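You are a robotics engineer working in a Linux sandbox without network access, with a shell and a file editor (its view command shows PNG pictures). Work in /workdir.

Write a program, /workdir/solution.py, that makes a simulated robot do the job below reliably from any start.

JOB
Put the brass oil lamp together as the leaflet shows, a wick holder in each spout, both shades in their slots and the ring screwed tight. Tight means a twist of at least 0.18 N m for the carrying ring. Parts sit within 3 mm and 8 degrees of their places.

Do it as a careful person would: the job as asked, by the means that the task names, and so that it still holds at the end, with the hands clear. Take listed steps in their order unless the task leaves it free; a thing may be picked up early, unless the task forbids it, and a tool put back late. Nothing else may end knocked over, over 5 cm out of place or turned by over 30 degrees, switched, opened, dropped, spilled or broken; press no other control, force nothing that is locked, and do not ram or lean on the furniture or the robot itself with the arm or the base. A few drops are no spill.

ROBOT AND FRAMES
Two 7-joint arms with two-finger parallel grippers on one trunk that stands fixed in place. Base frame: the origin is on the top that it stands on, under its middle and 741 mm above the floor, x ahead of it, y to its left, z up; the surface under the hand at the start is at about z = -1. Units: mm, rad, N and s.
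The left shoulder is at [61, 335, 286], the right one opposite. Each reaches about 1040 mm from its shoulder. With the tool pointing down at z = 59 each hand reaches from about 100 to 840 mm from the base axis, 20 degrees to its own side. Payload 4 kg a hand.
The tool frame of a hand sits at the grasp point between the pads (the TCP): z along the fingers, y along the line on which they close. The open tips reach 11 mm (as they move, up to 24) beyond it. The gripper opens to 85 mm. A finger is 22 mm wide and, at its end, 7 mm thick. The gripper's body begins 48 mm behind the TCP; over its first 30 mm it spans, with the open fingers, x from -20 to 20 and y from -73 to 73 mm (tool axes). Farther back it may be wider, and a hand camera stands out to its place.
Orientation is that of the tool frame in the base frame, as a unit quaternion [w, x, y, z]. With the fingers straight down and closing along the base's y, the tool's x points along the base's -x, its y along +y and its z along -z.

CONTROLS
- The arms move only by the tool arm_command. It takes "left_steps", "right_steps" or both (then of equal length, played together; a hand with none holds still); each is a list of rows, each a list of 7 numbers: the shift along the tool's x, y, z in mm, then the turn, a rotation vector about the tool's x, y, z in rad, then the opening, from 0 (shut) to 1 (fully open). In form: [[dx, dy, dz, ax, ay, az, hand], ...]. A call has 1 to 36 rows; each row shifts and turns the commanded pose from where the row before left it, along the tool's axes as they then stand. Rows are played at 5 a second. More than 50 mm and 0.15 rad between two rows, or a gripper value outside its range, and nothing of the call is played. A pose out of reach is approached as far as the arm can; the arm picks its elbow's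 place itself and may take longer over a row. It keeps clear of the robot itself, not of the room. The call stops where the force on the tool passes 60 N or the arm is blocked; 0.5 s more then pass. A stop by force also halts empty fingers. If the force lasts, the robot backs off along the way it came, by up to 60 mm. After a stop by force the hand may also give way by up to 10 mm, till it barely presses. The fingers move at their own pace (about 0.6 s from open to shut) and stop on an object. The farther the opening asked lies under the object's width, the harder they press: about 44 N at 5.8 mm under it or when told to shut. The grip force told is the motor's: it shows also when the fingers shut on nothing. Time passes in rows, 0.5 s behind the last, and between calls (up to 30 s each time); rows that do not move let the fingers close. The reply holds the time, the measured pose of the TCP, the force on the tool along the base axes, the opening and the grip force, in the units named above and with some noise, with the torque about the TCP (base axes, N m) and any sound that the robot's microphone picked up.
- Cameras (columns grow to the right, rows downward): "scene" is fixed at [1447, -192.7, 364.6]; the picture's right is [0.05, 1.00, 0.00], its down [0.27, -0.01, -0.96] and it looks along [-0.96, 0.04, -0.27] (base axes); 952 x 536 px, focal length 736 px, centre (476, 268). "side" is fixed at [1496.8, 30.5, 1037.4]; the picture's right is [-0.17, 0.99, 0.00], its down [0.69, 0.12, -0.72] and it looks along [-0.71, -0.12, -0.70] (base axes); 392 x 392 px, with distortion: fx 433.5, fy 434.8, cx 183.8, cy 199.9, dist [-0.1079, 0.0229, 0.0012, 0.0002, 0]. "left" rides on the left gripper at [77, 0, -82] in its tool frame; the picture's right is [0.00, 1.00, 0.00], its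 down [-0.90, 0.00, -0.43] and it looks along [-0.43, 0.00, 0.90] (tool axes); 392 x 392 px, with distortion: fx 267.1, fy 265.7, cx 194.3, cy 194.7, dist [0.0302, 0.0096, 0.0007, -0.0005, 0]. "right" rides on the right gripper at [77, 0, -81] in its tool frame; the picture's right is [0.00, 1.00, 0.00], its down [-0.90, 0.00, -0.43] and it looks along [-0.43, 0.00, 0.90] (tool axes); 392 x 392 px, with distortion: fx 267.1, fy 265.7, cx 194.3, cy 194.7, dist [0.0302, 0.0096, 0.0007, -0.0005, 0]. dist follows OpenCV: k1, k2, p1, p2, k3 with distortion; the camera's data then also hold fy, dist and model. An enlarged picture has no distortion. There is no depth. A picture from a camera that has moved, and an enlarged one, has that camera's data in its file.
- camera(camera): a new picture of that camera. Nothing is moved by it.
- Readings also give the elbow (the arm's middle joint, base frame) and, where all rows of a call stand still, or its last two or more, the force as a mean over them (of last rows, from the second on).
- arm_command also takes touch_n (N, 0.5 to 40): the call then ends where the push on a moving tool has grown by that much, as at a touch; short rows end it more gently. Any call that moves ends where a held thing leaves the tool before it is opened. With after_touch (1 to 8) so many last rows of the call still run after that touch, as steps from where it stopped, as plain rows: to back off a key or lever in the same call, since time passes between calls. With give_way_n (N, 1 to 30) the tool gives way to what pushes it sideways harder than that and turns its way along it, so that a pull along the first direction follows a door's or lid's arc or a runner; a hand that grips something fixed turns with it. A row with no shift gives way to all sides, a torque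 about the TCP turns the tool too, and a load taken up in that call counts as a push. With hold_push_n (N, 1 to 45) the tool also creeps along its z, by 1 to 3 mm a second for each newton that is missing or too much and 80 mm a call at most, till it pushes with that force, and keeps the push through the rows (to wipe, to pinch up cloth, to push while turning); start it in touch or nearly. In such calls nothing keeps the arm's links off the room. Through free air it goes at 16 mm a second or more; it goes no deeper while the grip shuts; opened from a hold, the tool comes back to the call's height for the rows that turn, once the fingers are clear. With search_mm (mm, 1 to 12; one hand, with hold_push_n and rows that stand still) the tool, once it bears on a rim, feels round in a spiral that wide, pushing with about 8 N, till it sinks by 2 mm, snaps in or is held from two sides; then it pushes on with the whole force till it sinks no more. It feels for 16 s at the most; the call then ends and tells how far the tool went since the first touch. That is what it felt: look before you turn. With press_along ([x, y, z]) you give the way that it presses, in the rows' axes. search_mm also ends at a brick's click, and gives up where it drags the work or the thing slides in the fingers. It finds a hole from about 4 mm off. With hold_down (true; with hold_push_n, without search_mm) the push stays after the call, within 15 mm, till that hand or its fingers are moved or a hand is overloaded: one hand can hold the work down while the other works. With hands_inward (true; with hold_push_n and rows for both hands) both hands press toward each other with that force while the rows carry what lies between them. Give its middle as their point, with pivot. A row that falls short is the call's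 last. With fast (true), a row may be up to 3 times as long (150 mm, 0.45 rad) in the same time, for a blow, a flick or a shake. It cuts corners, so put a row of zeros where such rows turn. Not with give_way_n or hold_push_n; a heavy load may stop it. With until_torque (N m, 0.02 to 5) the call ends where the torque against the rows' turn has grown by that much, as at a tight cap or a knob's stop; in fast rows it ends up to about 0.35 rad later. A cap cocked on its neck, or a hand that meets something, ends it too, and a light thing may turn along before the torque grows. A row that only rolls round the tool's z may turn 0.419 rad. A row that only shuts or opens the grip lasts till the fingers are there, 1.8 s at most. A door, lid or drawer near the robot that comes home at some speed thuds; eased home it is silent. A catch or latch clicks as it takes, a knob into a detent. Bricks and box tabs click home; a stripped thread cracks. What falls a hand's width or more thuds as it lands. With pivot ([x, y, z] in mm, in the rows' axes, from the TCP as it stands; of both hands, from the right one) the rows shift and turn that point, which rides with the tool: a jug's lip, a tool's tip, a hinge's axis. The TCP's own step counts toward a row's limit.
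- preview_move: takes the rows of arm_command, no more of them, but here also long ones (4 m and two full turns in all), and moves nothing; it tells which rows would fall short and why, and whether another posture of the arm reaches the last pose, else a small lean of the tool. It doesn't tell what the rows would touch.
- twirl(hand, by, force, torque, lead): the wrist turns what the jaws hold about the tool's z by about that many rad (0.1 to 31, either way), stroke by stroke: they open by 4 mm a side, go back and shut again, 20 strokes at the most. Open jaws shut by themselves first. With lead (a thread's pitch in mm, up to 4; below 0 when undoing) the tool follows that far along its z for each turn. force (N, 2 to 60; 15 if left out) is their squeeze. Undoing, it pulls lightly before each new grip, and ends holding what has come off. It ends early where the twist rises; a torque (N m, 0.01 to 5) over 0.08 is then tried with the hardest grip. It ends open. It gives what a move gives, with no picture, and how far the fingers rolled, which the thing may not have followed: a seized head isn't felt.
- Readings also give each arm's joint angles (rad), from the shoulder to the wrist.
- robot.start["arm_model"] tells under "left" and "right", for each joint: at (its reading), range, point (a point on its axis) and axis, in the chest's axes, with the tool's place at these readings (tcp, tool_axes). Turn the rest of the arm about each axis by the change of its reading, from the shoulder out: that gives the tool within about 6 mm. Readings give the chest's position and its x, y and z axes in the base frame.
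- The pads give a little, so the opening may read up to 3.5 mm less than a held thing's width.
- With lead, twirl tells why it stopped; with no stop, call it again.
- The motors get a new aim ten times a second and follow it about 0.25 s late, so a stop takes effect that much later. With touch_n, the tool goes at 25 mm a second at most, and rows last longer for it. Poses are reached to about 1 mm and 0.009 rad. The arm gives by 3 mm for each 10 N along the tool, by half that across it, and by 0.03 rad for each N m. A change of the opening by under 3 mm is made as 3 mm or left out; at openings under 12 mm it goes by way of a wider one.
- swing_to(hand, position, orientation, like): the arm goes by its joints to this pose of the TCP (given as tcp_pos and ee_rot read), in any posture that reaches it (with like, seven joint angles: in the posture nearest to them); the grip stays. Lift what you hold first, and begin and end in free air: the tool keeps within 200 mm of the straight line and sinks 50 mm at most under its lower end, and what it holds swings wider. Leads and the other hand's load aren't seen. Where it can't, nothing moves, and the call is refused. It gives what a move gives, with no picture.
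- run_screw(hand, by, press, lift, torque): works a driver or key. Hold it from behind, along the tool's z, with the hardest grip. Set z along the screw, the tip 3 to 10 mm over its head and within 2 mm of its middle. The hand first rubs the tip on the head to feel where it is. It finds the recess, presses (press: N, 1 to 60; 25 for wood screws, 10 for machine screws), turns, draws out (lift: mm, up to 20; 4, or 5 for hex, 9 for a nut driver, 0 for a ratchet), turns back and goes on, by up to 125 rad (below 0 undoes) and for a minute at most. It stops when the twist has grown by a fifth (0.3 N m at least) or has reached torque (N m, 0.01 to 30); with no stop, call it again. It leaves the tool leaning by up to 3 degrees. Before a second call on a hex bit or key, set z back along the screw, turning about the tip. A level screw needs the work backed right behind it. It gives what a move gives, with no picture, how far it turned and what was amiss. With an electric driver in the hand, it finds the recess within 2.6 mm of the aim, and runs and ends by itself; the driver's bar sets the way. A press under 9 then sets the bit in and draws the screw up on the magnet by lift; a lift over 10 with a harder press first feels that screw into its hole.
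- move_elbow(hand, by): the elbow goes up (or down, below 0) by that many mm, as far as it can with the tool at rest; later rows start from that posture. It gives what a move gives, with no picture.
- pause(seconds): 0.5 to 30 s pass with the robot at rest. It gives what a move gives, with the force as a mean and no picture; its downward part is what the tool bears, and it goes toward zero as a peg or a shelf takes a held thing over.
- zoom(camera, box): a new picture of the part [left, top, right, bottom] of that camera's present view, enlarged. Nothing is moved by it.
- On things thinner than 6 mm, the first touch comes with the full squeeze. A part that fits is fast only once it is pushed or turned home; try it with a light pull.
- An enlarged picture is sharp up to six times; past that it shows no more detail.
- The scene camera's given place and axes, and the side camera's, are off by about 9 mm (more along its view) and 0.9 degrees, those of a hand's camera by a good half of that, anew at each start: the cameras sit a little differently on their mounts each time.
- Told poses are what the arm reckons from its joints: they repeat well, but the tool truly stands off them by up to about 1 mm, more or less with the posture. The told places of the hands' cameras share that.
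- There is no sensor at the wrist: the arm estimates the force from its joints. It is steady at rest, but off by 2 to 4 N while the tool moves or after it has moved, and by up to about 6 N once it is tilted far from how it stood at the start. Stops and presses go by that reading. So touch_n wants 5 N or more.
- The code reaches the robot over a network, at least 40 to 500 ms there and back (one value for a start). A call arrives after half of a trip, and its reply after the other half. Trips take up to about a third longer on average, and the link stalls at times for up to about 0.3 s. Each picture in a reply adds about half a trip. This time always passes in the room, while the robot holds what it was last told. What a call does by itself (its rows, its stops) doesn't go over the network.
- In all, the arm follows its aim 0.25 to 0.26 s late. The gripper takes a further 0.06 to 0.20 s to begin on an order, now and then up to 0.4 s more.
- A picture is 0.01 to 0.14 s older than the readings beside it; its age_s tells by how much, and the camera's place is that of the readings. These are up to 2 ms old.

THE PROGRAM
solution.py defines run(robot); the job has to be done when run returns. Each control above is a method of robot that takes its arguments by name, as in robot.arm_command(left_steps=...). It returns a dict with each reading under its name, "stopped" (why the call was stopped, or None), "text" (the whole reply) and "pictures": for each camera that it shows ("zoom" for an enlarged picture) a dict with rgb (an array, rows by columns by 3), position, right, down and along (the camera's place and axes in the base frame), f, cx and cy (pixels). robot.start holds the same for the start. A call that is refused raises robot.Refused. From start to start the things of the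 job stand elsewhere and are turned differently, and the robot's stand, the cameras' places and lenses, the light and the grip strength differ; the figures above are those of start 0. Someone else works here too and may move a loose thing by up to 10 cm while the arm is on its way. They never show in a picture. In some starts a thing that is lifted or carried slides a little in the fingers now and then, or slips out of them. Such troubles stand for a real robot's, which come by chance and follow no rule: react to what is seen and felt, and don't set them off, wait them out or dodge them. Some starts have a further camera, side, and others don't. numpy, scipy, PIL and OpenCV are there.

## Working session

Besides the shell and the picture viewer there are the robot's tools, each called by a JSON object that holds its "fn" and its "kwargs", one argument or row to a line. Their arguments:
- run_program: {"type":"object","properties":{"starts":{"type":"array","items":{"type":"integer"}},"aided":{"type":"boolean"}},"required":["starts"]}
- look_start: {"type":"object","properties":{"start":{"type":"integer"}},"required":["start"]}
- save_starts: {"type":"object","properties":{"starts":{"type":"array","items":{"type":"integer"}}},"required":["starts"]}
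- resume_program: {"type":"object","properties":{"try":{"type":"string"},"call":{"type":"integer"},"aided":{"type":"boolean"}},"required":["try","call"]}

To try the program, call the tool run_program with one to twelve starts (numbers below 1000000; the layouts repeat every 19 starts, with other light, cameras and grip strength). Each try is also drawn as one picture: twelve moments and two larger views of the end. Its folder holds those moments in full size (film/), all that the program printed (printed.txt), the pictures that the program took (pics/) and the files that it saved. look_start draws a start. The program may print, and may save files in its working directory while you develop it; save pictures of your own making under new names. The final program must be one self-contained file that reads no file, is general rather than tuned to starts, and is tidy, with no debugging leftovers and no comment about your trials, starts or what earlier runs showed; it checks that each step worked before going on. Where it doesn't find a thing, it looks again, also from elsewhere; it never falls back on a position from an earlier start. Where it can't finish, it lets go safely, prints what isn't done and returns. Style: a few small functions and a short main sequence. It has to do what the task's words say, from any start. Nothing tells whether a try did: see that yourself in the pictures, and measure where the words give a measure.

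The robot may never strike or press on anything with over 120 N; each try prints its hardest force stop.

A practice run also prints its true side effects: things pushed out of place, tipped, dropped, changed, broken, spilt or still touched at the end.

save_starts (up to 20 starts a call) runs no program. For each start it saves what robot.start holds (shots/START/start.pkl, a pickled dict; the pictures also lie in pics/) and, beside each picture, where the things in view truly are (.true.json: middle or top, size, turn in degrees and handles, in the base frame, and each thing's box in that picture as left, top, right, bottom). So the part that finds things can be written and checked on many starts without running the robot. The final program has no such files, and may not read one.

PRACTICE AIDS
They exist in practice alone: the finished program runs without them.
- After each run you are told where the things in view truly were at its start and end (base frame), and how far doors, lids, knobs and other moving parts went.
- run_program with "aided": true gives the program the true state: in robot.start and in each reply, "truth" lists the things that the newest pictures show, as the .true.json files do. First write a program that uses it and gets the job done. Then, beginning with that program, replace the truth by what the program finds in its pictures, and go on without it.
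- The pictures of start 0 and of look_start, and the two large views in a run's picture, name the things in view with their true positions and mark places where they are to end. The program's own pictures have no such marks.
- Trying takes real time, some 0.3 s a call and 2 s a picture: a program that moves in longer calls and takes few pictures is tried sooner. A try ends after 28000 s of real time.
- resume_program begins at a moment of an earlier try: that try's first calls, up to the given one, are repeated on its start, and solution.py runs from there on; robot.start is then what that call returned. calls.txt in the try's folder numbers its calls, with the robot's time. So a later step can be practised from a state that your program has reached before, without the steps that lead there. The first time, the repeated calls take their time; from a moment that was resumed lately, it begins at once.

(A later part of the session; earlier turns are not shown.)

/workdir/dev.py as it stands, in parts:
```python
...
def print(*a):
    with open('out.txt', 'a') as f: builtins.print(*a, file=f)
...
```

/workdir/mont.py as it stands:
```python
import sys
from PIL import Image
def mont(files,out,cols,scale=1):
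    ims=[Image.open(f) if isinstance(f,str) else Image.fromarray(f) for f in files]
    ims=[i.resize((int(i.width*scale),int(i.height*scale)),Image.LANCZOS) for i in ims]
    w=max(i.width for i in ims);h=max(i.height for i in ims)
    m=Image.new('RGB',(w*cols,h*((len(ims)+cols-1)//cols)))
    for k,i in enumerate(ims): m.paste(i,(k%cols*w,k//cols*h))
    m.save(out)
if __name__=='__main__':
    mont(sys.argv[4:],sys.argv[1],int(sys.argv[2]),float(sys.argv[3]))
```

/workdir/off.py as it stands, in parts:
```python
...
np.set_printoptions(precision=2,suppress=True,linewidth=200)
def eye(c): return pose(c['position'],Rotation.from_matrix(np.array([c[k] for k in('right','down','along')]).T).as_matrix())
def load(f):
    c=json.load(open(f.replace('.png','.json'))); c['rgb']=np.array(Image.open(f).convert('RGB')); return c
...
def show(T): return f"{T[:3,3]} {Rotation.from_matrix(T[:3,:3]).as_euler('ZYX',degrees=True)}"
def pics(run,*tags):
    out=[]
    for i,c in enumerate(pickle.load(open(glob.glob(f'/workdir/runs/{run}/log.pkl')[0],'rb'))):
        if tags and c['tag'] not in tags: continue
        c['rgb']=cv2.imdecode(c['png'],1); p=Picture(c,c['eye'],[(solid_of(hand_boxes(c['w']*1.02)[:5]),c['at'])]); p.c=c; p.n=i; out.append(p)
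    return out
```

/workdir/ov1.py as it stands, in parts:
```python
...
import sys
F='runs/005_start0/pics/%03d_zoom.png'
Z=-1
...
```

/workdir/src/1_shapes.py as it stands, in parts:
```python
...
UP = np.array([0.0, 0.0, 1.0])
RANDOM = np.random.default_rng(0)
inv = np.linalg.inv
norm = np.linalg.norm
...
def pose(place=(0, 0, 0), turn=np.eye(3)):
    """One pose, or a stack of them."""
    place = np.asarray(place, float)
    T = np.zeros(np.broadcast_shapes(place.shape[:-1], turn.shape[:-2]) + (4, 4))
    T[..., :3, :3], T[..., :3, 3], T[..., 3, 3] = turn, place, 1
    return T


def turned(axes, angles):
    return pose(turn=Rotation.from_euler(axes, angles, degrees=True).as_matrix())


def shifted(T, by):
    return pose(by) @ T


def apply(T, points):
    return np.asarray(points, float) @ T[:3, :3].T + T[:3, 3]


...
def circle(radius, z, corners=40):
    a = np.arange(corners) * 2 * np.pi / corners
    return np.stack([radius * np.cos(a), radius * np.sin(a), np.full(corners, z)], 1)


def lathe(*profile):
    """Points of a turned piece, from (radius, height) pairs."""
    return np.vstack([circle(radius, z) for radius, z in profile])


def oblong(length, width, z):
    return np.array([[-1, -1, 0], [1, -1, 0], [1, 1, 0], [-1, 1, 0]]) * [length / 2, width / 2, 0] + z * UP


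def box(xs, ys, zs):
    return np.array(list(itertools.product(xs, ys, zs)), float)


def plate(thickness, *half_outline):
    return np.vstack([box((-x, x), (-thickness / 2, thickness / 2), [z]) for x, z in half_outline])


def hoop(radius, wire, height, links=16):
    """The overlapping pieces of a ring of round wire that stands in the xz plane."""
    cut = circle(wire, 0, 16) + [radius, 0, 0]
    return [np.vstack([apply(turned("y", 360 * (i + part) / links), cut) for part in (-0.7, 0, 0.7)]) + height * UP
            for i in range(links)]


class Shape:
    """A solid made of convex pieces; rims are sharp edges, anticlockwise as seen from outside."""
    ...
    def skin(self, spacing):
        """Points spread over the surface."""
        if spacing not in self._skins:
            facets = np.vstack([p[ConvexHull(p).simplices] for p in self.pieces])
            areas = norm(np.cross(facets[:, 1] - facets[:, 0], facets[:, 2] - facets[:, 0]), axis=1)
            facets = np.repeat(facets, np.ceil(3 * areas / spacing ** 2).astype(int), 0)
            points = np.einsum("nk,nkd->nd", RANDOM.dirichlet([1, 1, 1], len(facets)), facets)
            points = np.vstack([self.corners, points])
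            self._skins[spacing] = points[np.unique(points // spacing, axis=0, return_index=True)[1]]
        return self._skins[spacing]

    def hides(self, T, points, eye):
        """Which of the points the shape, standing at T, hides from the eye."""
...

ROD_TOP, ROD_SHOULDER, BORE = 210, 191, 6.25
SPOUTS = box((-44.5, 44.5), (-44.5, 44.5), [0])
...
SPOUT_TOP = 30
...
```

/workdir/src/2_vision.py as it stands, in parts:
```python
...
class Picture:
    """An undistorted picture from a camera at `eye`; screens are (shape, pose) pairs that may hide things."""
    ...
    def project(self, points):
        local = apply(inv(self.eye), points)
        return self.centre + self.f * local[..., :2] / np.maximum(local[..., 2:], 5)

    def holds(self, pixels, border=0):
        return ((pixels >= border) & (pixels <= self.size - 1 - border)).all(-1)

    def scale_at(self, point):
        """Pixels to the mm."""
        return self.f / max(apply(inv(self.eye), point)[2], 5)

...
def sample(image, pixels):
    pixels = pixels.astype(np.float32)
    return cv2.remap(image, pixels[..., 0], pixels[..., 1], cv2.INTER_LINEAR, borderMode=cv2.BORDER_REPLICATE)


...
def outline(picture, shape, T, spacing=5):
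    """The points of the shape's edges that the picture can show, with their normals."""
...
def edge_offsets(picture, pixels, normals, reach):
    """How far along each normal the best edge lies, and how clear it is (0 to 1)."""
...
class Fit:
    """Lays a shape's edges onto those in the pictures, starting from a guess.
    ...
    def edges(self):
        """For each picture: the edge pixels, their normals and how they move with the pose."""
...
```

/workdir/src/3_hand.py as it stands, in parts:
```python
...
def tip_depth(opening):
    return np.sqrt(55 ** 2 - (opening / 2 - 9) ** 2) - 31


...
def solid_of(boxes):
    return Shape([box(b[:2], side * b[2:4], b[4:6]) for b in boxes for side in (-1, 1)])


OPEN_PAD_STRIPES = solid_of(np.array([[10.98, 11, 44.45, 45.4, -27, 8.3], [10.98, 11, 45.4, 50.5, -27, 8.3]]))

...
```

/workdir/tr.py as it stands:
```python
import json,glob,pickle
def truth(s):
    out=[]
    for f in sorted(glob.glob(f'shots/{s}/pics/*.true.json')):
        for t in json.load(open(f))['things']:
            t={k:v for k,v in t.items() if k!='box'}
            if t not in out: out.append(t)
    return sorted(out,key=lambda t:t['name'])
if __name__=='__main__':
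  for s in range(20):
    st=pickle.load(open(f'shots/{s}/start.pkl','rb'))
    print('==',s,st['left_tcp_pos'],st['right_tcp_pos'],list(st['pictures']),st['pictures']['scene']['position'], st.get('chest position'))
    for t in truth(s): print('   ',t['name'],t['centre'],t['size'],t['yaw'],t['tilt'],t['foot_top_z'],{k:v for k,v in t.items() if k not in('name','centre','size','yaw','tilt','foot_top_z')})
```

View /tmp/a.png

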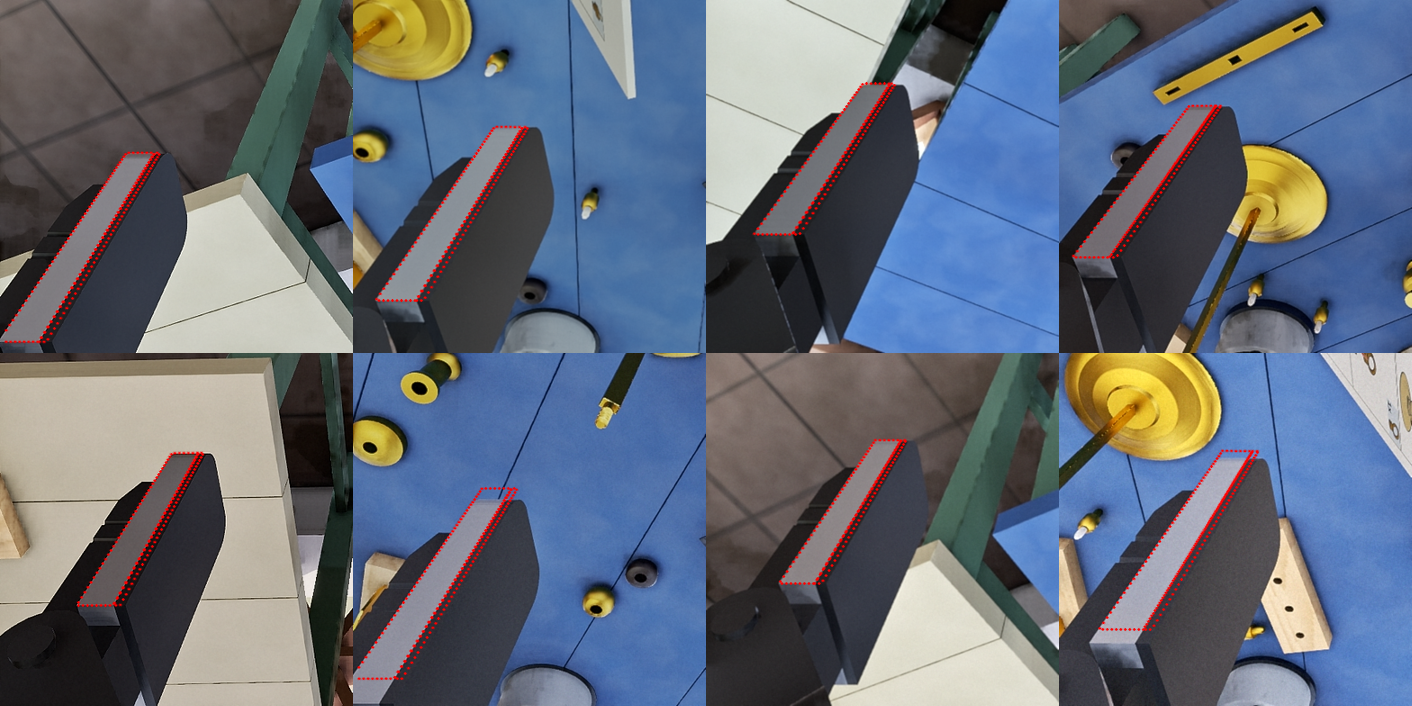

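```bash
cd /workdir && cat > ov2.py <<'E'
exec(open('off.py').read())
def model(y0,y1,y2,z0,z1): return solid_of(np.array([[10.98, 11, y0, y1, z0, z1], [10.98, 11, y1, y2, z0, z1]]))
def profile(p,T,a,b,d,rng):
    # mean edge strength along the segment a-b, displaced by d*t
    ts=np.arange(*rng,.05); pts=np.linspace(a,b,30)[None]+ts[:,None,None]*np.array(d)
    v=sample(p.tones,p.project(apply(T,pts))).mean(1); g=norm(np.gradient(v,axis=0),axis=1); return ts[np.argmax(g)]
M=model(44,45.4,50.5,-27,8.3)
for s in(0,1,5,6):
  P=pics(f'008_start{s}')
  for side in('left','right'):
    ps=[p for p in P if p.c['tag'].startswith('pad') and p.c['side']==side]
    for p in ps: p.eye=inv(p.c['at'])@p.eye; p.screens=[]
    f=Fit(M,np.eye(4),ps[:2],(4,4,4,.3,.3,.3));last=0
    for i in range(40):
        g=Fit(M,pose(f.pose[:3,3]+RANDOM.normal(size=3)*(4 if i%2 else 1)),ps[:2],(2,2,2,.3,.3,.3))
        if g.quality>f.quality+.02: last=i
        if g.quality>f.quality: f=g
    print(s,side,show(f.pose),round(f.quality,2),last)
    for p,sd in zip(ps[:2],(-1,1)):
        print('     ',np.array([profile(p,f.pose,(11,0,-24),(11,0,2),(0,sd,0),r) for r in((43,44.6),(44.8,46.2),(49.5,51.5))]+[profile(p,f.pose,(11,sd*46.5,0),(11,sd*49.5,0),(0,0,1),r) for r in((-28.5,-25.5),(7.3,10))]),end='')
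    for p in ps[2:]:
        w=p.c['w'];t=tip_depth(w)
        print('  w',w,np.array([profile(p,f.pose,(11,sd*w/2,t-35),(11,sd*w/2,t-9),(0,sd,0),(4,8.5)) for sd in(-1,1)]+[profile(p,f.pose,(11,w/2+2.5,t),(11,w/2+5,t),(0,0,1),r) for r in((-41,-35),(-5,1))]),end='')
    print()
E
python ov2.py
```

```text
0 left [-5.37 -4.39 -6.06] [ 0.02 -0.59  0.01] 0.93 0
      [ 43.8   45.4   50.55 -27.     8.25]      [ 43.8   45.4   50.55 -27.     8.3 ]
0 right [-1.56 -0.73 -3.24] [0.19 0.13 0.21] 0.96 0
      [ 43.8   45.35  50.65 -27.05   8.35]      [ 43.8   45.4   50.65 -27.05   8.2 ]  w 60.4 [  7.65   7.65 -38.75  -3.6 ]  w 30.4 [  7.2    7.25 -37.6   -2.3 ]  w 85.1 [  8.3   8.2 -39.9  -4.3]
1 left [ 3.42 -1.    2.83] [ 0.03 -0.37 -0.12] 0.97 0
      [ 43.8   45.4   50.65 -26.95   8.35]      [ 43.9   45.4   50.7  -28.2    8.15]
1 right [-1.65 -6.19  3.26] [-0.15 -0.26 -0.27] 0.97 0
      [ 43.8  45.4  50.6 -28.3   8.3]      [ 43.8   45.4   50.65 -26.95   8.  ]  w 60.3 [  7.7    7.7  -38.65  -3.6 ]  w 30.3 [  7.3    7.25 -37.65  -2.6 ]  w 85.1 [  8.25   8.2  -39.8   -4.75]
5 left [-1.57  0.85  4.87] [-0.07 -0.    0.29] 0.99 0
      [ 43.8   45.4   50.55 -26.95   8.05]      [ 43.8   45.4   50.55 -26.95   8.3 ]
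5 right [  0.01  -0.06 -11.3 ] [0.18 0.14 0.33] 0.9 0
      [ 43.75  45.35  50.65 -26.35   9.45]      [ 43.8   45.4   50.55 -26.7    8.25]  w 60.1 [  7.6    7.8  -38.45  -3.05]  w 30.0 [  7.15   7.5  -37.3   -2.05]  w 85.2 [  8.15   8.05 -36.6   -4.3 ]
6 left [-0.53 -1.05  7.44] [-0.02  0.17 -0.08] 0.94 0
      [ 43.85  45.4   50.7  -27.     8.15]      [ 43.8   45.35  50.65 -27.     9.15]
6 right [ 7.32  6.2  -9.34] [ 0.36 -0.12 -0.21] 0.94 5
      [ 43.75  45.4   50.6  -27.     8.45]      [ 43.8   45.4   50.65 -25.55   8.35]  w 60.1 [  7.75   7.8  -35.05  -3.95]  w 29.9 [  7.45   7.4  -37.6   -2.9 ]  w 85.3 [  8.05   8.   -40.55  -4.55]
```

```bash
cd /workdir && python - <<'E'
s=open('src/3_hand.py').read()
s=s.replace("np.sqrt(55 ** 2 - (opening / 2 - 9) ** 2) - 31","np.sqrt(57.15 ** 2 - (opening / 2 - 5.1) ** 2) - 32.5")
s=s.replace("[[10.98, 11, 44.45, 45.4, -27, 8.3], [10.98, 11, 45.4, 50.5, -27, 8.3]]","[[10.98, 11, 42.55, 44.1, -26, 8.3], [10.98, 11, 44.1, 49.15, -26, 8.3]]").replace(" * 1.02","")
open('src/3_hand.py','w').write(s)
s=open('src/1_shapes.py').read()
a=s.index('ROD_TOP, ROD'); 
s=s[:a]+'''ROD_TOP, ROD_SHOULDER, BORE, SPOUT_TOP = 210, 191, 6.15, 30
SPOUTS = box((-44.5, 44.5), (-44.5, 44.5), [0])
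SLOTS = box((-72, 72), [0], [0])

ROD = Shape([box((-5, 5), (-3, 3), (22, ROD_SHOULDER)), lathe((3, ROD_SHOULDER), (3, ROD_TOP - 1.8), (2, ROD_TOP))],
            [oblong(10, 6, ROD_SHOULDER), circle(2, ROD_TOP)])
FOOT = Shape([lathe((66, 0), (66, 3), (55, 9), (40, 15), (22, 20), (20, 22))] + ROD.pieces, [circle(20, 22)])
VASE = Shape([lathe((17, 0), (17, 4), (12, 8)),
              lathe((12, 8), (15.5, 11), (18.3, 15), (19.4, 18), (19.7, 21), (19.4, 24), (18.2, 27), (15, 31), (10.5, 36)),
              lathe((10.5, 35), (14, 39), (14, 42))], [circle(14, 42), circle(BORE, 42)])
BALL = Shape([lathe((9, 0), (13.4, 3), (15.5, 7), (16, 10), (15.5, 13), (13.4, 17), (9, 20))], [circle(BORE, 20)])
FONT = Shape([lathe((17, 0), (24, 7), (27, 14), (27.5, 20), (26.5, 27), (23, 36))]
             + [lathe((4, 3), (9, 12), (9, SPOUT_TOP)) + s for s in SPOUTS]
             + [apply(turned("yz", [90, a]), lathe((5, 24), (5, 56))) + 11 * UP for a in range(45, 360, 90)],
             [circle(23, 36), oblong(10.8, 6.8, 36)] + [circle(r, SPOUT_TOP) + s for s in SPOUTS for r in (9,)])
WICK = Shape([lathe((2.8, 0), (3.7, 2), (3.7, 12)), lathe((7.3, 12), (7.3, 22), (5, 26)),
              lathe((3, 26), (3, 34), (2, 37))], [circle(5, 26)])
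COVER = Shape([lathe((24, 0), (24, 8), (18, 11.5), (11, 14))], [circle(BORE, 14), circle(24, 8)])
BEAM = Shape([box((-90, 90), (-8, 8), (0, 12))],
             [oblong(180, 16, 12), oblong(11, 7, 12)] + [oblong(15.5, 4.3, 12) + s for s in SLOTS])
SPOOL = Shape([lathe((14, 0), (13.5, 4), (9, 7)), lathe((9, 7), (10, 20), (9, 33)), lathe((9, 33), (13.5, 36), (14, 40))],
              [circle(14, 40), circle(BORE, 40)])
COLLAR = Shape([lathe((13, 0), (15.5, 3), (15.5, 9), (13, 12))], [circle(BORE, 12)])
RING = Shape([lathe((11, 0), (11, 14), (5, 19))] + hoop(16, 3.5, 33), [circle(11, 0)[::-1]])
SHADE = Shape([plate(3, (7, 0), (7, 11)), plate(3, (12, 11), (22, 24), (23, 48), (13, 64), (0, 69))])
'''
open('src/1_shapes.py','w').write(s)
E
sed -i 's/\*1.02//' off.py
cat >> off.py <<'E'
def calibrated(run):
    P=pics(run); fn=f'/tmp/cal_{run}.pkl'
    try: C=pickle.load(open(fn,'rb'))
    except Exception:
        C={}
        for side in('left','right'):
            ps=[Picture(p.c,inv(p.c['at'])@p.eye) for p in P if p.c['tag']=='padopen' and p.c['side']==side]
            f=Fit(OPEN_PAD_STRIPES,np.eye(4),ps,(4,4,4,.3,.3,.3))
            for i in range(30):
                g=Fit(OPEN_PAD_STRIPES,pose(f.pose[:3,3]+RANDOM.normal(size=3)*(4 if i%2 else 1)),ps,(2,2,2,.3,.3,.3))
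                if g.quality>f.quality: f=g
            C[side]=f.pose; print(run,side,show(f.pose),f.quality)
        pickle.dump(C,open(fn,'wb'))
    for p in P: p.eye=p.c['at']@inv(C[p.c['side']])@inv(p.c['at'])@p.eye
    return P
def crop(p,solids,m,rad,n=400,sp=7):
    u=p.project(m); r=rad*p.scale_at(m); s=n/(2*r); o=u-r
    im=cv2.warpAffine(p.rgb.astype(np.uint8),np.array([[s,0,-o[0]*s],[0,s,-o[1]*s]]),(n,n),flags=cv2.INTER_CUBIC)
    for sh,T in solids:
        for q in p.project(outline(p,sh,T,spacing=sp/s)[0]): cv2.circle(im,tuple(np.round((q-o)*s*16).astype(int).tolist()),13,(255,0,0),-1,cv2.LINE_AA,4)
    cv2.putText(im,'%.1f'%(s*p.scale_at(m)),(2,14),0,.5,(255,255,255))
    return im
E
cat > ov2.py <<'E'
exec(open('off.py').read())
from tr import truth
SH={'vase':VASE,'ball':BALL,'oil font':FONT,'font cover':COVER,'spool':SPOOL,'shade arm':BEAM,'wooden':COLLAR,'lamp shade':SHADE,'lamp foot':FOOT,'carry':RING}
ims={}
for s in(0,1,5,6):
    er=[]
    for p in calibrated(f'008_start{s}'):
        if p.c['tag']!='near': continue
        for t in truth(s):
            for k,sh in SH.items():
                if t['name'].startswith(k) and p.holds(p.project((*t['centre'][:2],20)),70) and not p.screens[0][0].hides(p.c['at'],np.array([t['centre']]),p.eye[:3,3])[0]:
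                    g=pose((*t['centre'][:2],t['foot_top_z'][0]))@turned('z',t['yaw'])
                    if k=='carry': g=pose(t['centre'])@turned('z',t['yaw'])@turned('x',101)@pose((0,0,-27.5))
                    ff=Fit(sh,g,[p],(4,4,.01,.01,.01,2)); er.append('%s %s %s %.2f'%(p.c['side'][0],k[-4:],np.round(ff.pose[:2,3]-g[:2,3],1),ff.quality))
                    ims.setdefault(k,[]).append(crop(p,[(sh,ff.pose)],apply(ff.pose,sh.middle if sh is not FOOT else (0,0,10)),min(sh.radius*1.1,85)))
    print(s,'|'.join(er))
mont(ims['oil font'][1:3]+ims['lamp foot'][:2]+ims['lamp shade'][2:6]+ims['carry'][:3]+ims['shade arm'][1:2],'/tmp/a.png',4)
E
python ov2.py
```

```text
008_start0 left [-3.32 -4.31 -8.41] [-0.01 -0.59 -0.02] 0.9380542925083554
008_start0 right [ 0.39 -0.69 -5.73] [0.24 0.18 0.25] 0.9676325464307671
0 l foot [0.5 0.5] 0.93|l vase [0.6 0.8] 0.91|l over [ 0.5 -0.3] 0.96|l hade [-0.5 -0.6] 0.78|l hade [-1.2 -1. ] 0.83|l hade [-0.3 -0.6] 0.83|l hade [-0.6  2.6] 0.68|l pool [-0.9  0.4] 0.97|l oden [-0.5  0.3] 0.83|r font [0.1 1.6] 0.69|r  arm [-0.8  1. ] 0.88|r oden [1.7 0.4] 0.98
008_start1 left [ 5.27 -1.    0.15] [ 0.06 -0.41 -0.11] 0.9809024616378069
008_start1 right [ 0.32 -6.    0.59] [-0.16 -0.22 -0.29] 0.9782895652019009
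1 l ball [-0.2  0.4] 0.79|l pool [-0.2 -0.2] 0.96|l hade [ 0.5 -0.5] 0.82|l hade [-0.4 -0.4] 0.74|l ball [-0.1  0.6] 0.80|l pool [-0.2 -0.2] 0.97|l hade [ 0.5 -0.7] 0.79|l ball [-0.2  0.6] 0.76|r over [ 0.8 -0.5] 0.82|r foot [0.6 0.6] 0.85|r vase [0.8 0.4] 0.89|r font [1.2 0.7] 0.78
008_start5 left [0.4  0.79 2.2 ] [-0.07  0.05  0.28] 0.9887005649717514
008_start5 right [  1.89   0.08 -13.13] [0.53 0.17 0.31] 0.9293891182918658
5 l arry [2.1 0. ] 0.68|l over [1.4 0.7] 0.93|l over [1.4 0.6] 0.93|l pool [1.2 1.6] 0.95|l hade [-0.   1.6] 0.76|l hade [1.1 1.8] 0.76|l arry [1.  0.5] 0.68|l hade [1.3 1.5] 0.79|r foot [ 1.6 -1.3] 0.88|r vase [ 2.  -1.2] 0.91|r font [ 1.4 -1.5] 0.69|r  arm [1.3 1.1] 0.99|r ball [2. 0.] 0.87|r oden [2.4 0. ] 0.96
008_start6 left [ 1.44 -1.07  4.67] [-0.04  0.19 -0.09] 0.9414701387506618
008_start6 right [  9.     6.03 -11.64] [ 0.35 -0.12 -0.18] 0.9709022763033806
6 l foot [1.6 0.1] 0.86|l vase [ 1.8 -0.9] 0.98|l pool [ 1.8 -0.4] 0.97|l pool [ 1.9 -0.4] 0.96|l ball [0.9 0.1] 0.70|l oden [2.6 0.4] 0.98|l hade [ 0.5 -1.6] 0.63|l hade [1.3 3.1] 0.62|l hade [ 0.6 -0. ] 0.78|l arry [1.4 1.1] 0.61|r font [-1.7  0.1] 0.68|r  arm [-1.2 -0.3] 0.98|r over [ 2.1 -0. ] 0.81
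```

View /tmp/a.png

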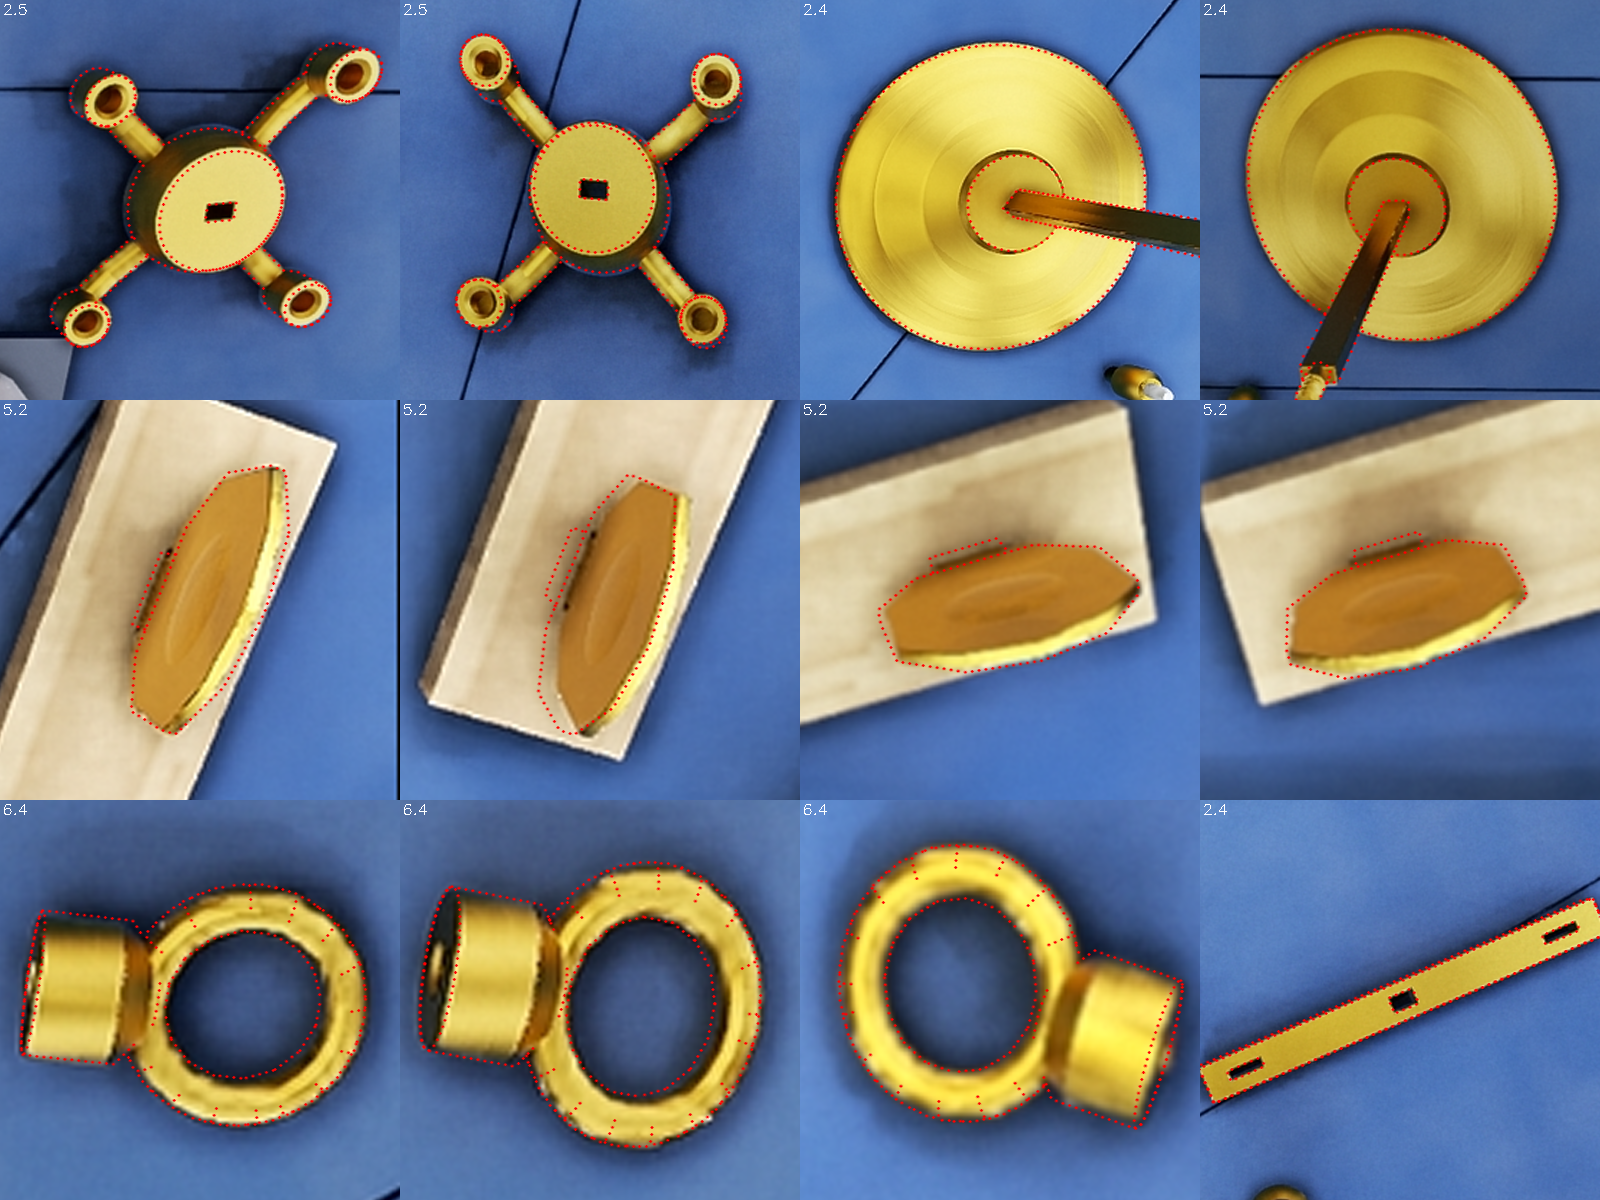

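```bash
cd /workdir && cat > refine.py <<'E'
exec(open('off.py').read())
from tr import truth
def refine(factory,x0,obs,rounds=5,prior=1.5):
    x0=np.array(x0,float); x=x0.copy(); n=len(x)
    for it in range(rounds):
        sh=factory(*x); alts=[factory(*(x+.2*e)) for e in np.eye(n)]
        A=np.eye(n)/prior**2; b=(x0-x)/prior**2; qs=[]; poses=[]
        for p,g,sp,ax in obs:
            f=Fit(sh,g,[p],sp,ax); qs.append(f.quality); poses.append(f.pose)
            if f.quality<.4: continue
            for _,px,nm,fl in f.edges():
                sc=p.scale_at(f.pose[:3,3]); reach=max(2.5,round(sc*(2 if it<rounds-2 else .7)))
                off,cl=edge_offsets(p,px,nm,reach); J=np.zeros((len(px),n))
                for k,a in enumerate(alts):
                    q,qn=outline(p,a,f.pose,1.5); q=p.project(q); dd=lambda m:np.c_[m[:,0]**2-m[:,1]**2,2*m[:,0]*m[:,1]]*3
                    d,i=cKDTree(np.c_[q,dd(qn)]).query(np.c_[px,dd(nm)]); J[:,k]=((q[i]-px)*nm).sum(1)/.2*(d<1.2+.4*sc)
                w=.3*cl/(1+(3*off/reach)**2); R=np.einsum('nk,nkd->nd',nm,fl); H=inv(R.T*w@R+np.eye(6)); C=J.T*w@R
                A+=J.T*w@J-C@H@C.T; b+=J.T@(w*off)-C@H@(R.T@(w*off)-f.change)
        x+=np.linalg.solve(A,b)
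    print(np.round(x,1).tolist(),'\n sd',np.sqrt(np.diag(inv(A))).round(1),'\n q',np.array(qs))
    return [crop(o[0],[(sh,T)],apply(T,sh.middle),min(sh.radius*1.1,80)) for o,T in zip(obs,poses)]
def sym(*rz,h): return list(rz)+[(r,h-z) for r,z in rz]
M=dict(
 font=('oil font',lambda a,b,c,d,e,t,s,top,r,r0,z0,z1,pr,pz,pz2,hl,hw,ri:Shape([lathe((a,0),(b,7),(c,14),(d,21),(e,28),(t,36))]+[lathe((r0,z0),(r,z1),(r,top))+q for q in box((-s,s),(-s,s),[0])]+[apply(turned("yz",[90,a]),np.vstack([circle(pr,24)-[pz,0,0],circle(pr,56)-[pz2,0,0]])) for a in range(45,360,90)],[circle(t,36),oblong(hl,hw,36)]+[circle(k,top)+q for q in box((-s,s),(-s,s),[0]) for k in(r,ri)]),[20,25,27,27.5,26.5,24,44.5,30,8.5,4,3,12,4.5,12,10,10.8,6.8,6]),
 ring=('carry',lambda r,h,r2,h2,R,w,z:Shape([lathe((r,0),(r,h),(r2,h2))]+hoop(R,w,z),[circle(r,0)[::-1]]),[10.7,14,6,18,16,3.2,33]),
 shade=('lamp shade',lambda t,a,za,b,zb,c,zc,d,zd,top:Shape([plate(t,(a,za),(b,zb),(c,zc),(d,zd),(0,top))]),[3,12,11,22,26,22,48,13,63,68]),
 ball=('ball',lambda a,b,c,d,r:Shape([lathe(*sym((a,0),(b,3),(c,6.5),(d,10),h=20))],[circle(r,20)]),[9,13.4,15.5,16,6.15]),
 collar=('wooden',lambda a,b,z,r:Shape([lathe(*sym((a,0),(b,z),h=12))],[circle(r,12)]),[13,15.5,3,6.15]),
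 cover=('font cover',lambda a,z,b,c,r:Shape([lathe((a,0),(a,z),(b,11.5),(c,14))],[circle(r,14),circle(a,z)]),[24,8,18,11,6.15]),
 wick=('wick',lambda a,b,z1,c,z2,d,z3,e,f,top:Shape([lathe((a,0),(b,2),(b,z1)),lathe((c,z1),(c,z2),(d,z3)),lathe((e,z3),(e,top-3),(f,top))],[circle(d,z3)]),[2.8,3.7,12,7.3,22,5,26,3,2,37]),
 foot=('lamp foot',lambda a,z,b,l,w,sh:Shape([lathe((a,0),(a,z),(55,9),(40,15),(b,22)),box((-l,l),(-w,w),(22,sh)),lathe((3,sh),(3,208.2),(2,210))],[circle(b,22),oblong(2*l,2*w,sh)]),[66,3,20,5,3,191]),
)
def observations(k):
    name=M[k][0]; obs=[]
    def guess(t):
        if name=='carry': return pose(t['centre'])@turned('z',t['yaw'])@turned('x',101)@pose((0,0,-27.5))
        return pose((*t['centre'][:2],t['foot_top_z'][0]))@turned('z',t['yaw'])
    for s in(0,1,5,6):
        for p in calibrated(f'008_start{s}'):
            for t in truth(s):
                if p.c['tag']=='near' and t['name'].startswith(name) and (t['tilt']<9 or k=='ring') and p.holds(p.project((*t['centre'][:2],20)),90) and not p.screens[0][0].hides(p.c['at'],np.array([t['centre']]),p.eye[:3,3])[0]:
                    obs.append((p,guess(t),(2,2,1,.3+(k=='shade'),.3,2),np.eye(3)))
    obs=obs[:8]
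    for run,s,ref,idx in(('005_start0',0,4,range(3,19)),('002_start6',6,None,range(8,15))):
        F=[f for i in idx for f in glob.glob(f'runs/{run}/pics/{i:03d}_zoom.png')]; C=[load(f) for f in F]
        v=guess([t for t in truth(s) if t['name'].startswith('vase')][0])
        p=max([Picture(c,eye(c)) for c in C],key=lambda p:p.holds(p.project(v[:3,3]+20*UP),90)*p.f)
        f=max([Fit(VASE,shifted(v,p.eye[:3,:3]@[a,b,0]),[p],(6,6,.01,.01,.01,.01),p.eye[:3,:3]) for a in(-24,-12,0,12) for b in(-10,0,10)],key=lambda f:f.quality)
        a=v[:3,3]-p.eye[:3,3]; b=f.pose[:3,3]-p.eye[:3,3]; Rc=Rotation.from_rotvec(np.cross(b,a)/norm(a)/norm(b)).as_matrix()
        for t in truth(s):
            if not(t['name'].startswith(name) and (t['tilt']<9 or k=='ring')): continue
            ps=[Picture(c,pose(c['position'],Rc@eye(c)[:3,:3])) for c in C]; sh=M[k][1](*M[k][2]); g=guess(t)
            ps=[p for p in ps if p.holds(p.project(apply(g,sh.corners)),10).all()]
            if not ps: continue
            p=max(ps,key=lambda p:p.f); ax=p.eye[:3,:3]
            g=max([Fit(sh,g,[p],(5,5,.01,.5,.5,.5),ax) for i in range(5)],key=lambda f:f.quality).pose
            obs.append((p,g,(1,1,12,1,1,1),ax))
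    return obs
if __name__=='__main__':
    import sys; ims=[]
    for k in sys.argv[1:]: print(k); ims+=refine(M[k][1],M[k][2],observations(k))[-2:]
    mont(ims,'/tmp/a.png',4)
E
time python refine.py ball collar cover wick foot; time python refine.py font ring shade wick
```

```text
ball
[10.7, 14.2, 15.8, 16.2, 6.0] 
 sd [0.2 0.1 0.1 0.1 0.1] 
 q [0.73 0.64 0.79 0.77 0.97 0.73]
collar
[13.7, 15.7, 1.8, 6.0] 
 sd [0.1 0.1 0.2 0.1] 
 q [0.98 0.98 0.96 0.92 0.97]
cover
[24.4, 8.0, 18.9, 10.8, 6.0] 
 sd [0.1 0.1 0.2 0.4 0.1] 
 q [0.99 0.92 0.94 0.93 0.99 0.9 ]
wick
[2.6, 3.8, 11.8, 7.3, 22.8, 5.0, 25.7, 3.2, 2.0, 36.6] 
 sd [0.1 0.  0.1 0.  0.1 0.  0.1 0.  0.1 0.1] 
 q [0.88 0.89 0.85 0.82 0.85 0.69 0.86 0.79 0.96 0.94 0.99 0.99 0.99 0.98 0.98]
foot
[66.4, 4.2, 20.1, 4.7, 2.7, 192.1] 
 sd [0.1 0.2 0.1 0.1 0.1 0.3] 
 q [0.99 0.97 0.99 0.94 0.96 0.97]
font
[17.7, 26.1, 27.9, 27.9, 27.0, 24.0, 43.7, 29.9, 9.4, 3.8, 4.3, 11.0, 5.2, 13.0, 9.9, 10.3, 6.5, 6.4] 
 sd [0.2 0.2 0.1 0.1 0.1 0.  0.1 0.  0.  0.2 0.2 0.1 0.  0.1 0.1 0.3 0.2 0. ] 
 q [0.95 0.96 0.94 0.9  0.73 0.85]
ring
[10.8, 12.7, 6.9, 17.6, 16.1, 3.3, 33.3] 
 sd [0.1 0.2 0.2 0.2 0.1 0.  0.1] 
 q [0.8  0.78 0.79 0.88]
shade
[2.7, 11.7, 10.7, 20.6, 24.6, 22.6, 50.3, 13.9, 62.0, 67.8] 
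 sd [0.1 0.3 0.4 0.3 0.7 0.2 0.6 0.5 0.5 0.4] 
 q [0.96 0.9  0.95 0.88 0.85 0.95 0.89 0.88 0.98 0.93 0.97 0.97]
wick
[2.6, 3.8, 11.8, 7.3, 22.8, 4.9, 25.7, 3.2, 2.0, 36.6] 
 sd [0.1 0.  0.1 0.  0.1 0.  0.1 0.  0.1 0.1] 
 q [0.88 0.86 0.79 0.79 0.85 0.66 0.86 0.76 0.96 0.95 0.98 0.98 0.99 0.96 0.98]
real	0m40.348s
user	1m13.626s
sys	0m0.615s

real	0m41.235s
user	1m16.059s
sys	0m0.682s
```

View /tmp/a.png

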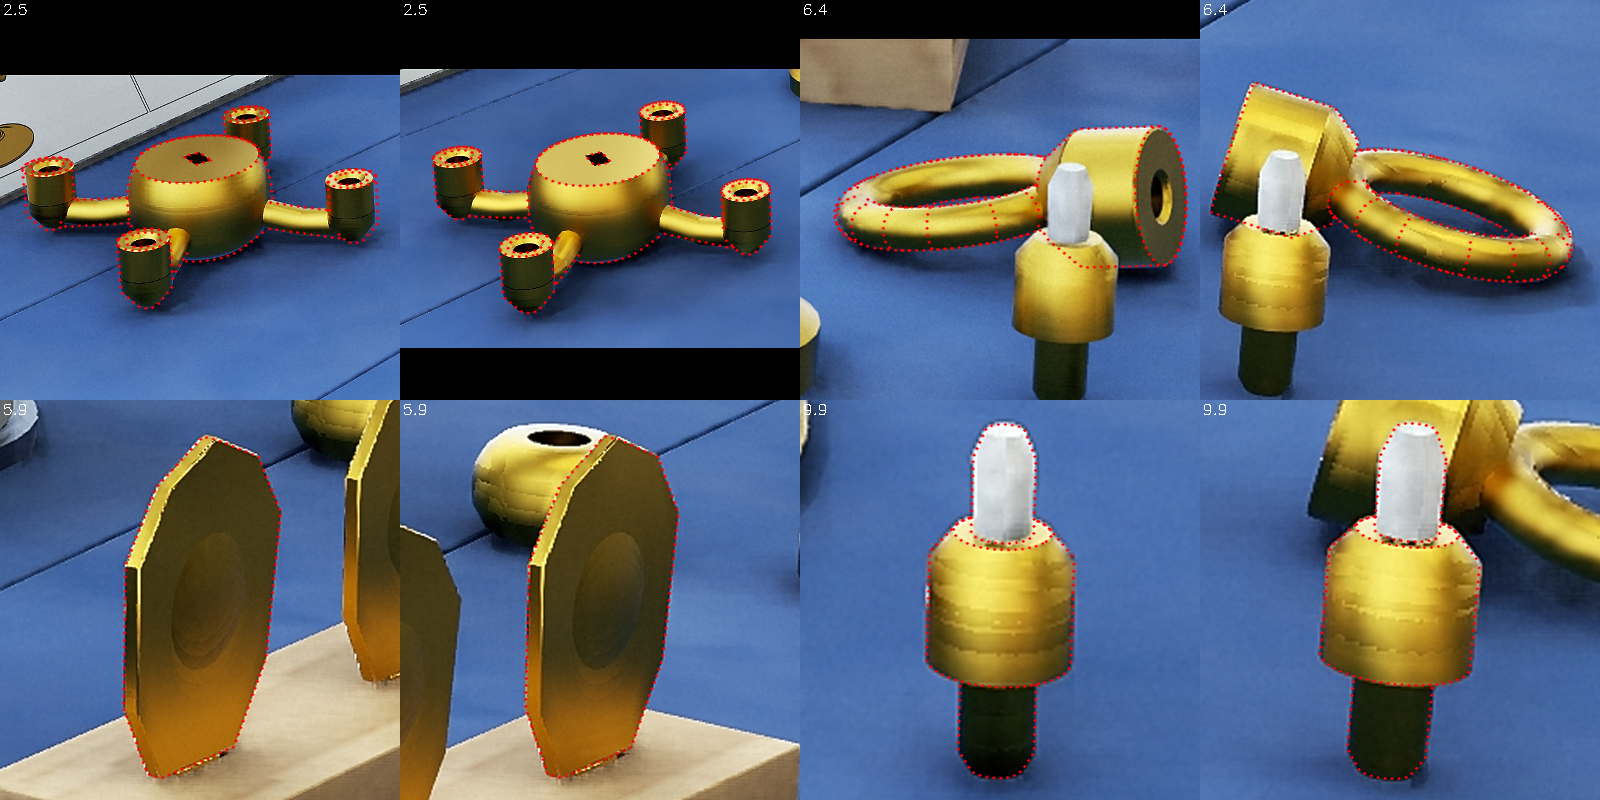

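```bash
cd /workdir && python - <<'E'
s=open('src/1_shapes.py').read()
a=s.index('ROD_TOP, ROD'); 
s=s[:a]+'''ROD_TOP, ROD_SHOULDER, BORE, SPOUT_TOP = 210, 192, 6.05, 30
SPOUTS = box((-43.8, 43.8), (-43.8, 43.8), [0])
SLOTS = box((-72, 72), [0], [0])

ROD = Shape([box((-4.8, 4.8), (-2.8, 2.8), (22, ROD_SHOULDER)), lathe((3, ROD_SHOULDER), (3, 208.2), (2, ROD_TOP))],
            [oblong(9.6, 5.6, ROD_SHOULDER), circle(2, ROD_TOP)])
FOOT = Shape([lathe((66.5, 0), (66.5, 4), (55, 9), (40, 15), (22, 20), (20, 22))] + ROD.pieces,
             [circle(20, 22)] + ROD.rims)
VASE = Shape([lathe((17, 0), (17, 4), (12, 8)), lathe((10.5, 35), (14, 39), (14, 42)),
              lathe((12, 8), (15.5, 11), (18.3, 15), (19.7, 19), (19.7, 23), (18.2, 27), (15, 31), (10.5, 36))],
             [circle(14, 42), circle(BORE, 42)])
BALL = Shape([lathe((10.7, 0), (14.1, 3), (15.6, 6.5), (16, 10), (15.6, 13.5), (14.1, 17), (10.7, 20))],
             [circle(BORE, 20)])
FONT = Shape([lathe((18, 0), (26, 7), (27.8, 14), (27.8, 21), (27, 28), (24, 36))]
             + [lathe((4, 4), (9.4, 11), (9.4, SPOUT_TOP)) + spout for spout in SPOUTS]
             + [apply(turned("yz", [96, a]), lathe((5, 24), (5, 56))) + 15.5 * UP for a in range(45, 360, 90)],
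             [circle(24, 36), oblong(10.6, 6.6, 36)] + [circle(r, SPOUT_TOP) + s for s in SPOUTS for r in (6.4, 9.4)])
WICK = Shape([lathe((2.6, 0), (3.8, 2), (3.8, 12)), lathe((7.3, 12), (7.3, 23), (5, 26)),
              lathe((3.1, 26), (3.1, 34), (2, 37))], [circle(5, 26)])
COVER = Shape([lathe((24.4, 0), (24.4, 8), (18.8, 11.5), (11, 14))], [circle(BORE, 14), circle(24.4, 8)])
BEAM = Shape([box((-90, 90), (-8, 8), (0, 12))],
             [oblong(180, 16, 12), oblong(10.6, 6.6, 12)] + [oblong(15.5, 4.3, 12) + slot for slot in SLOTS])
SPOOL = Shape([lathe((14, 0), (13.5, 4), (9, 7)), lathe((9, 7), (10, 20), (9, 33)), lathe((9, 33), (13.5, 36), (14, 40))],
              [circle(14, 40), circle(BORE, 40)])
COLLAR = Shape([lathe((13.7, 0), (15.7, 2), (15.7, 10), (13.7, 12))], [circle(BORE, 12)])
RING = Shape([lathe((10.8, 0), (10.8, 12.8), (7, 17.5))] + hoop(16.1, 3.3, 33.3), [circle(10.8, 0)[::-1]])
SHADE = Shape([plate(3, (7, 0), (7, 11)), plate(3, (11.7, 11), (20.6, 25), (22.7, 50.5), (14, 62.5), (0, 68.5))])
'''
open('src/1_shapes.py','w').write(s)
E
cat > col.py <<'E'
exec(open('off.py').read())
def classes(p):
    r,g,b=cv2.GaussianBlur(p.rgb,(0,0),.8).transpose(2,0,1); light=np.maximum(np.maximum(r,g),b)
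    blue=(b-r>0.3*b+6)&(b>g+4)
    brass=(g-b>0.3*g+4)&(r>b)
    dark=~blue&~brass&(light<100)
    wood=~blue&~brass&~dark&(r-b>0.12*r)&(g-b>.05*g)&(r>130)
    im=np.full(p.rgb.shape,160,np.uint8)
    for m,c in((blue,(0,0,255)),(brass,(255,255,0)),(dark,(0,0,0)),(wood,(255,0,0))): im[m]=c
    return im
ims=[]
for s,idx in((0,(2,3,-1)),(1,(2,5,-2)),(6,(3,5,-1)),(5,(0,5,-1))):
    P=pics(f'008_start{s}','near')
    for i in idx: ims+=[P[i].c['rgb'],classes(P[i])]
mont(ims,'/tmp/a.png',6,.72)
E
python col.py
```

```text
(no output)
```

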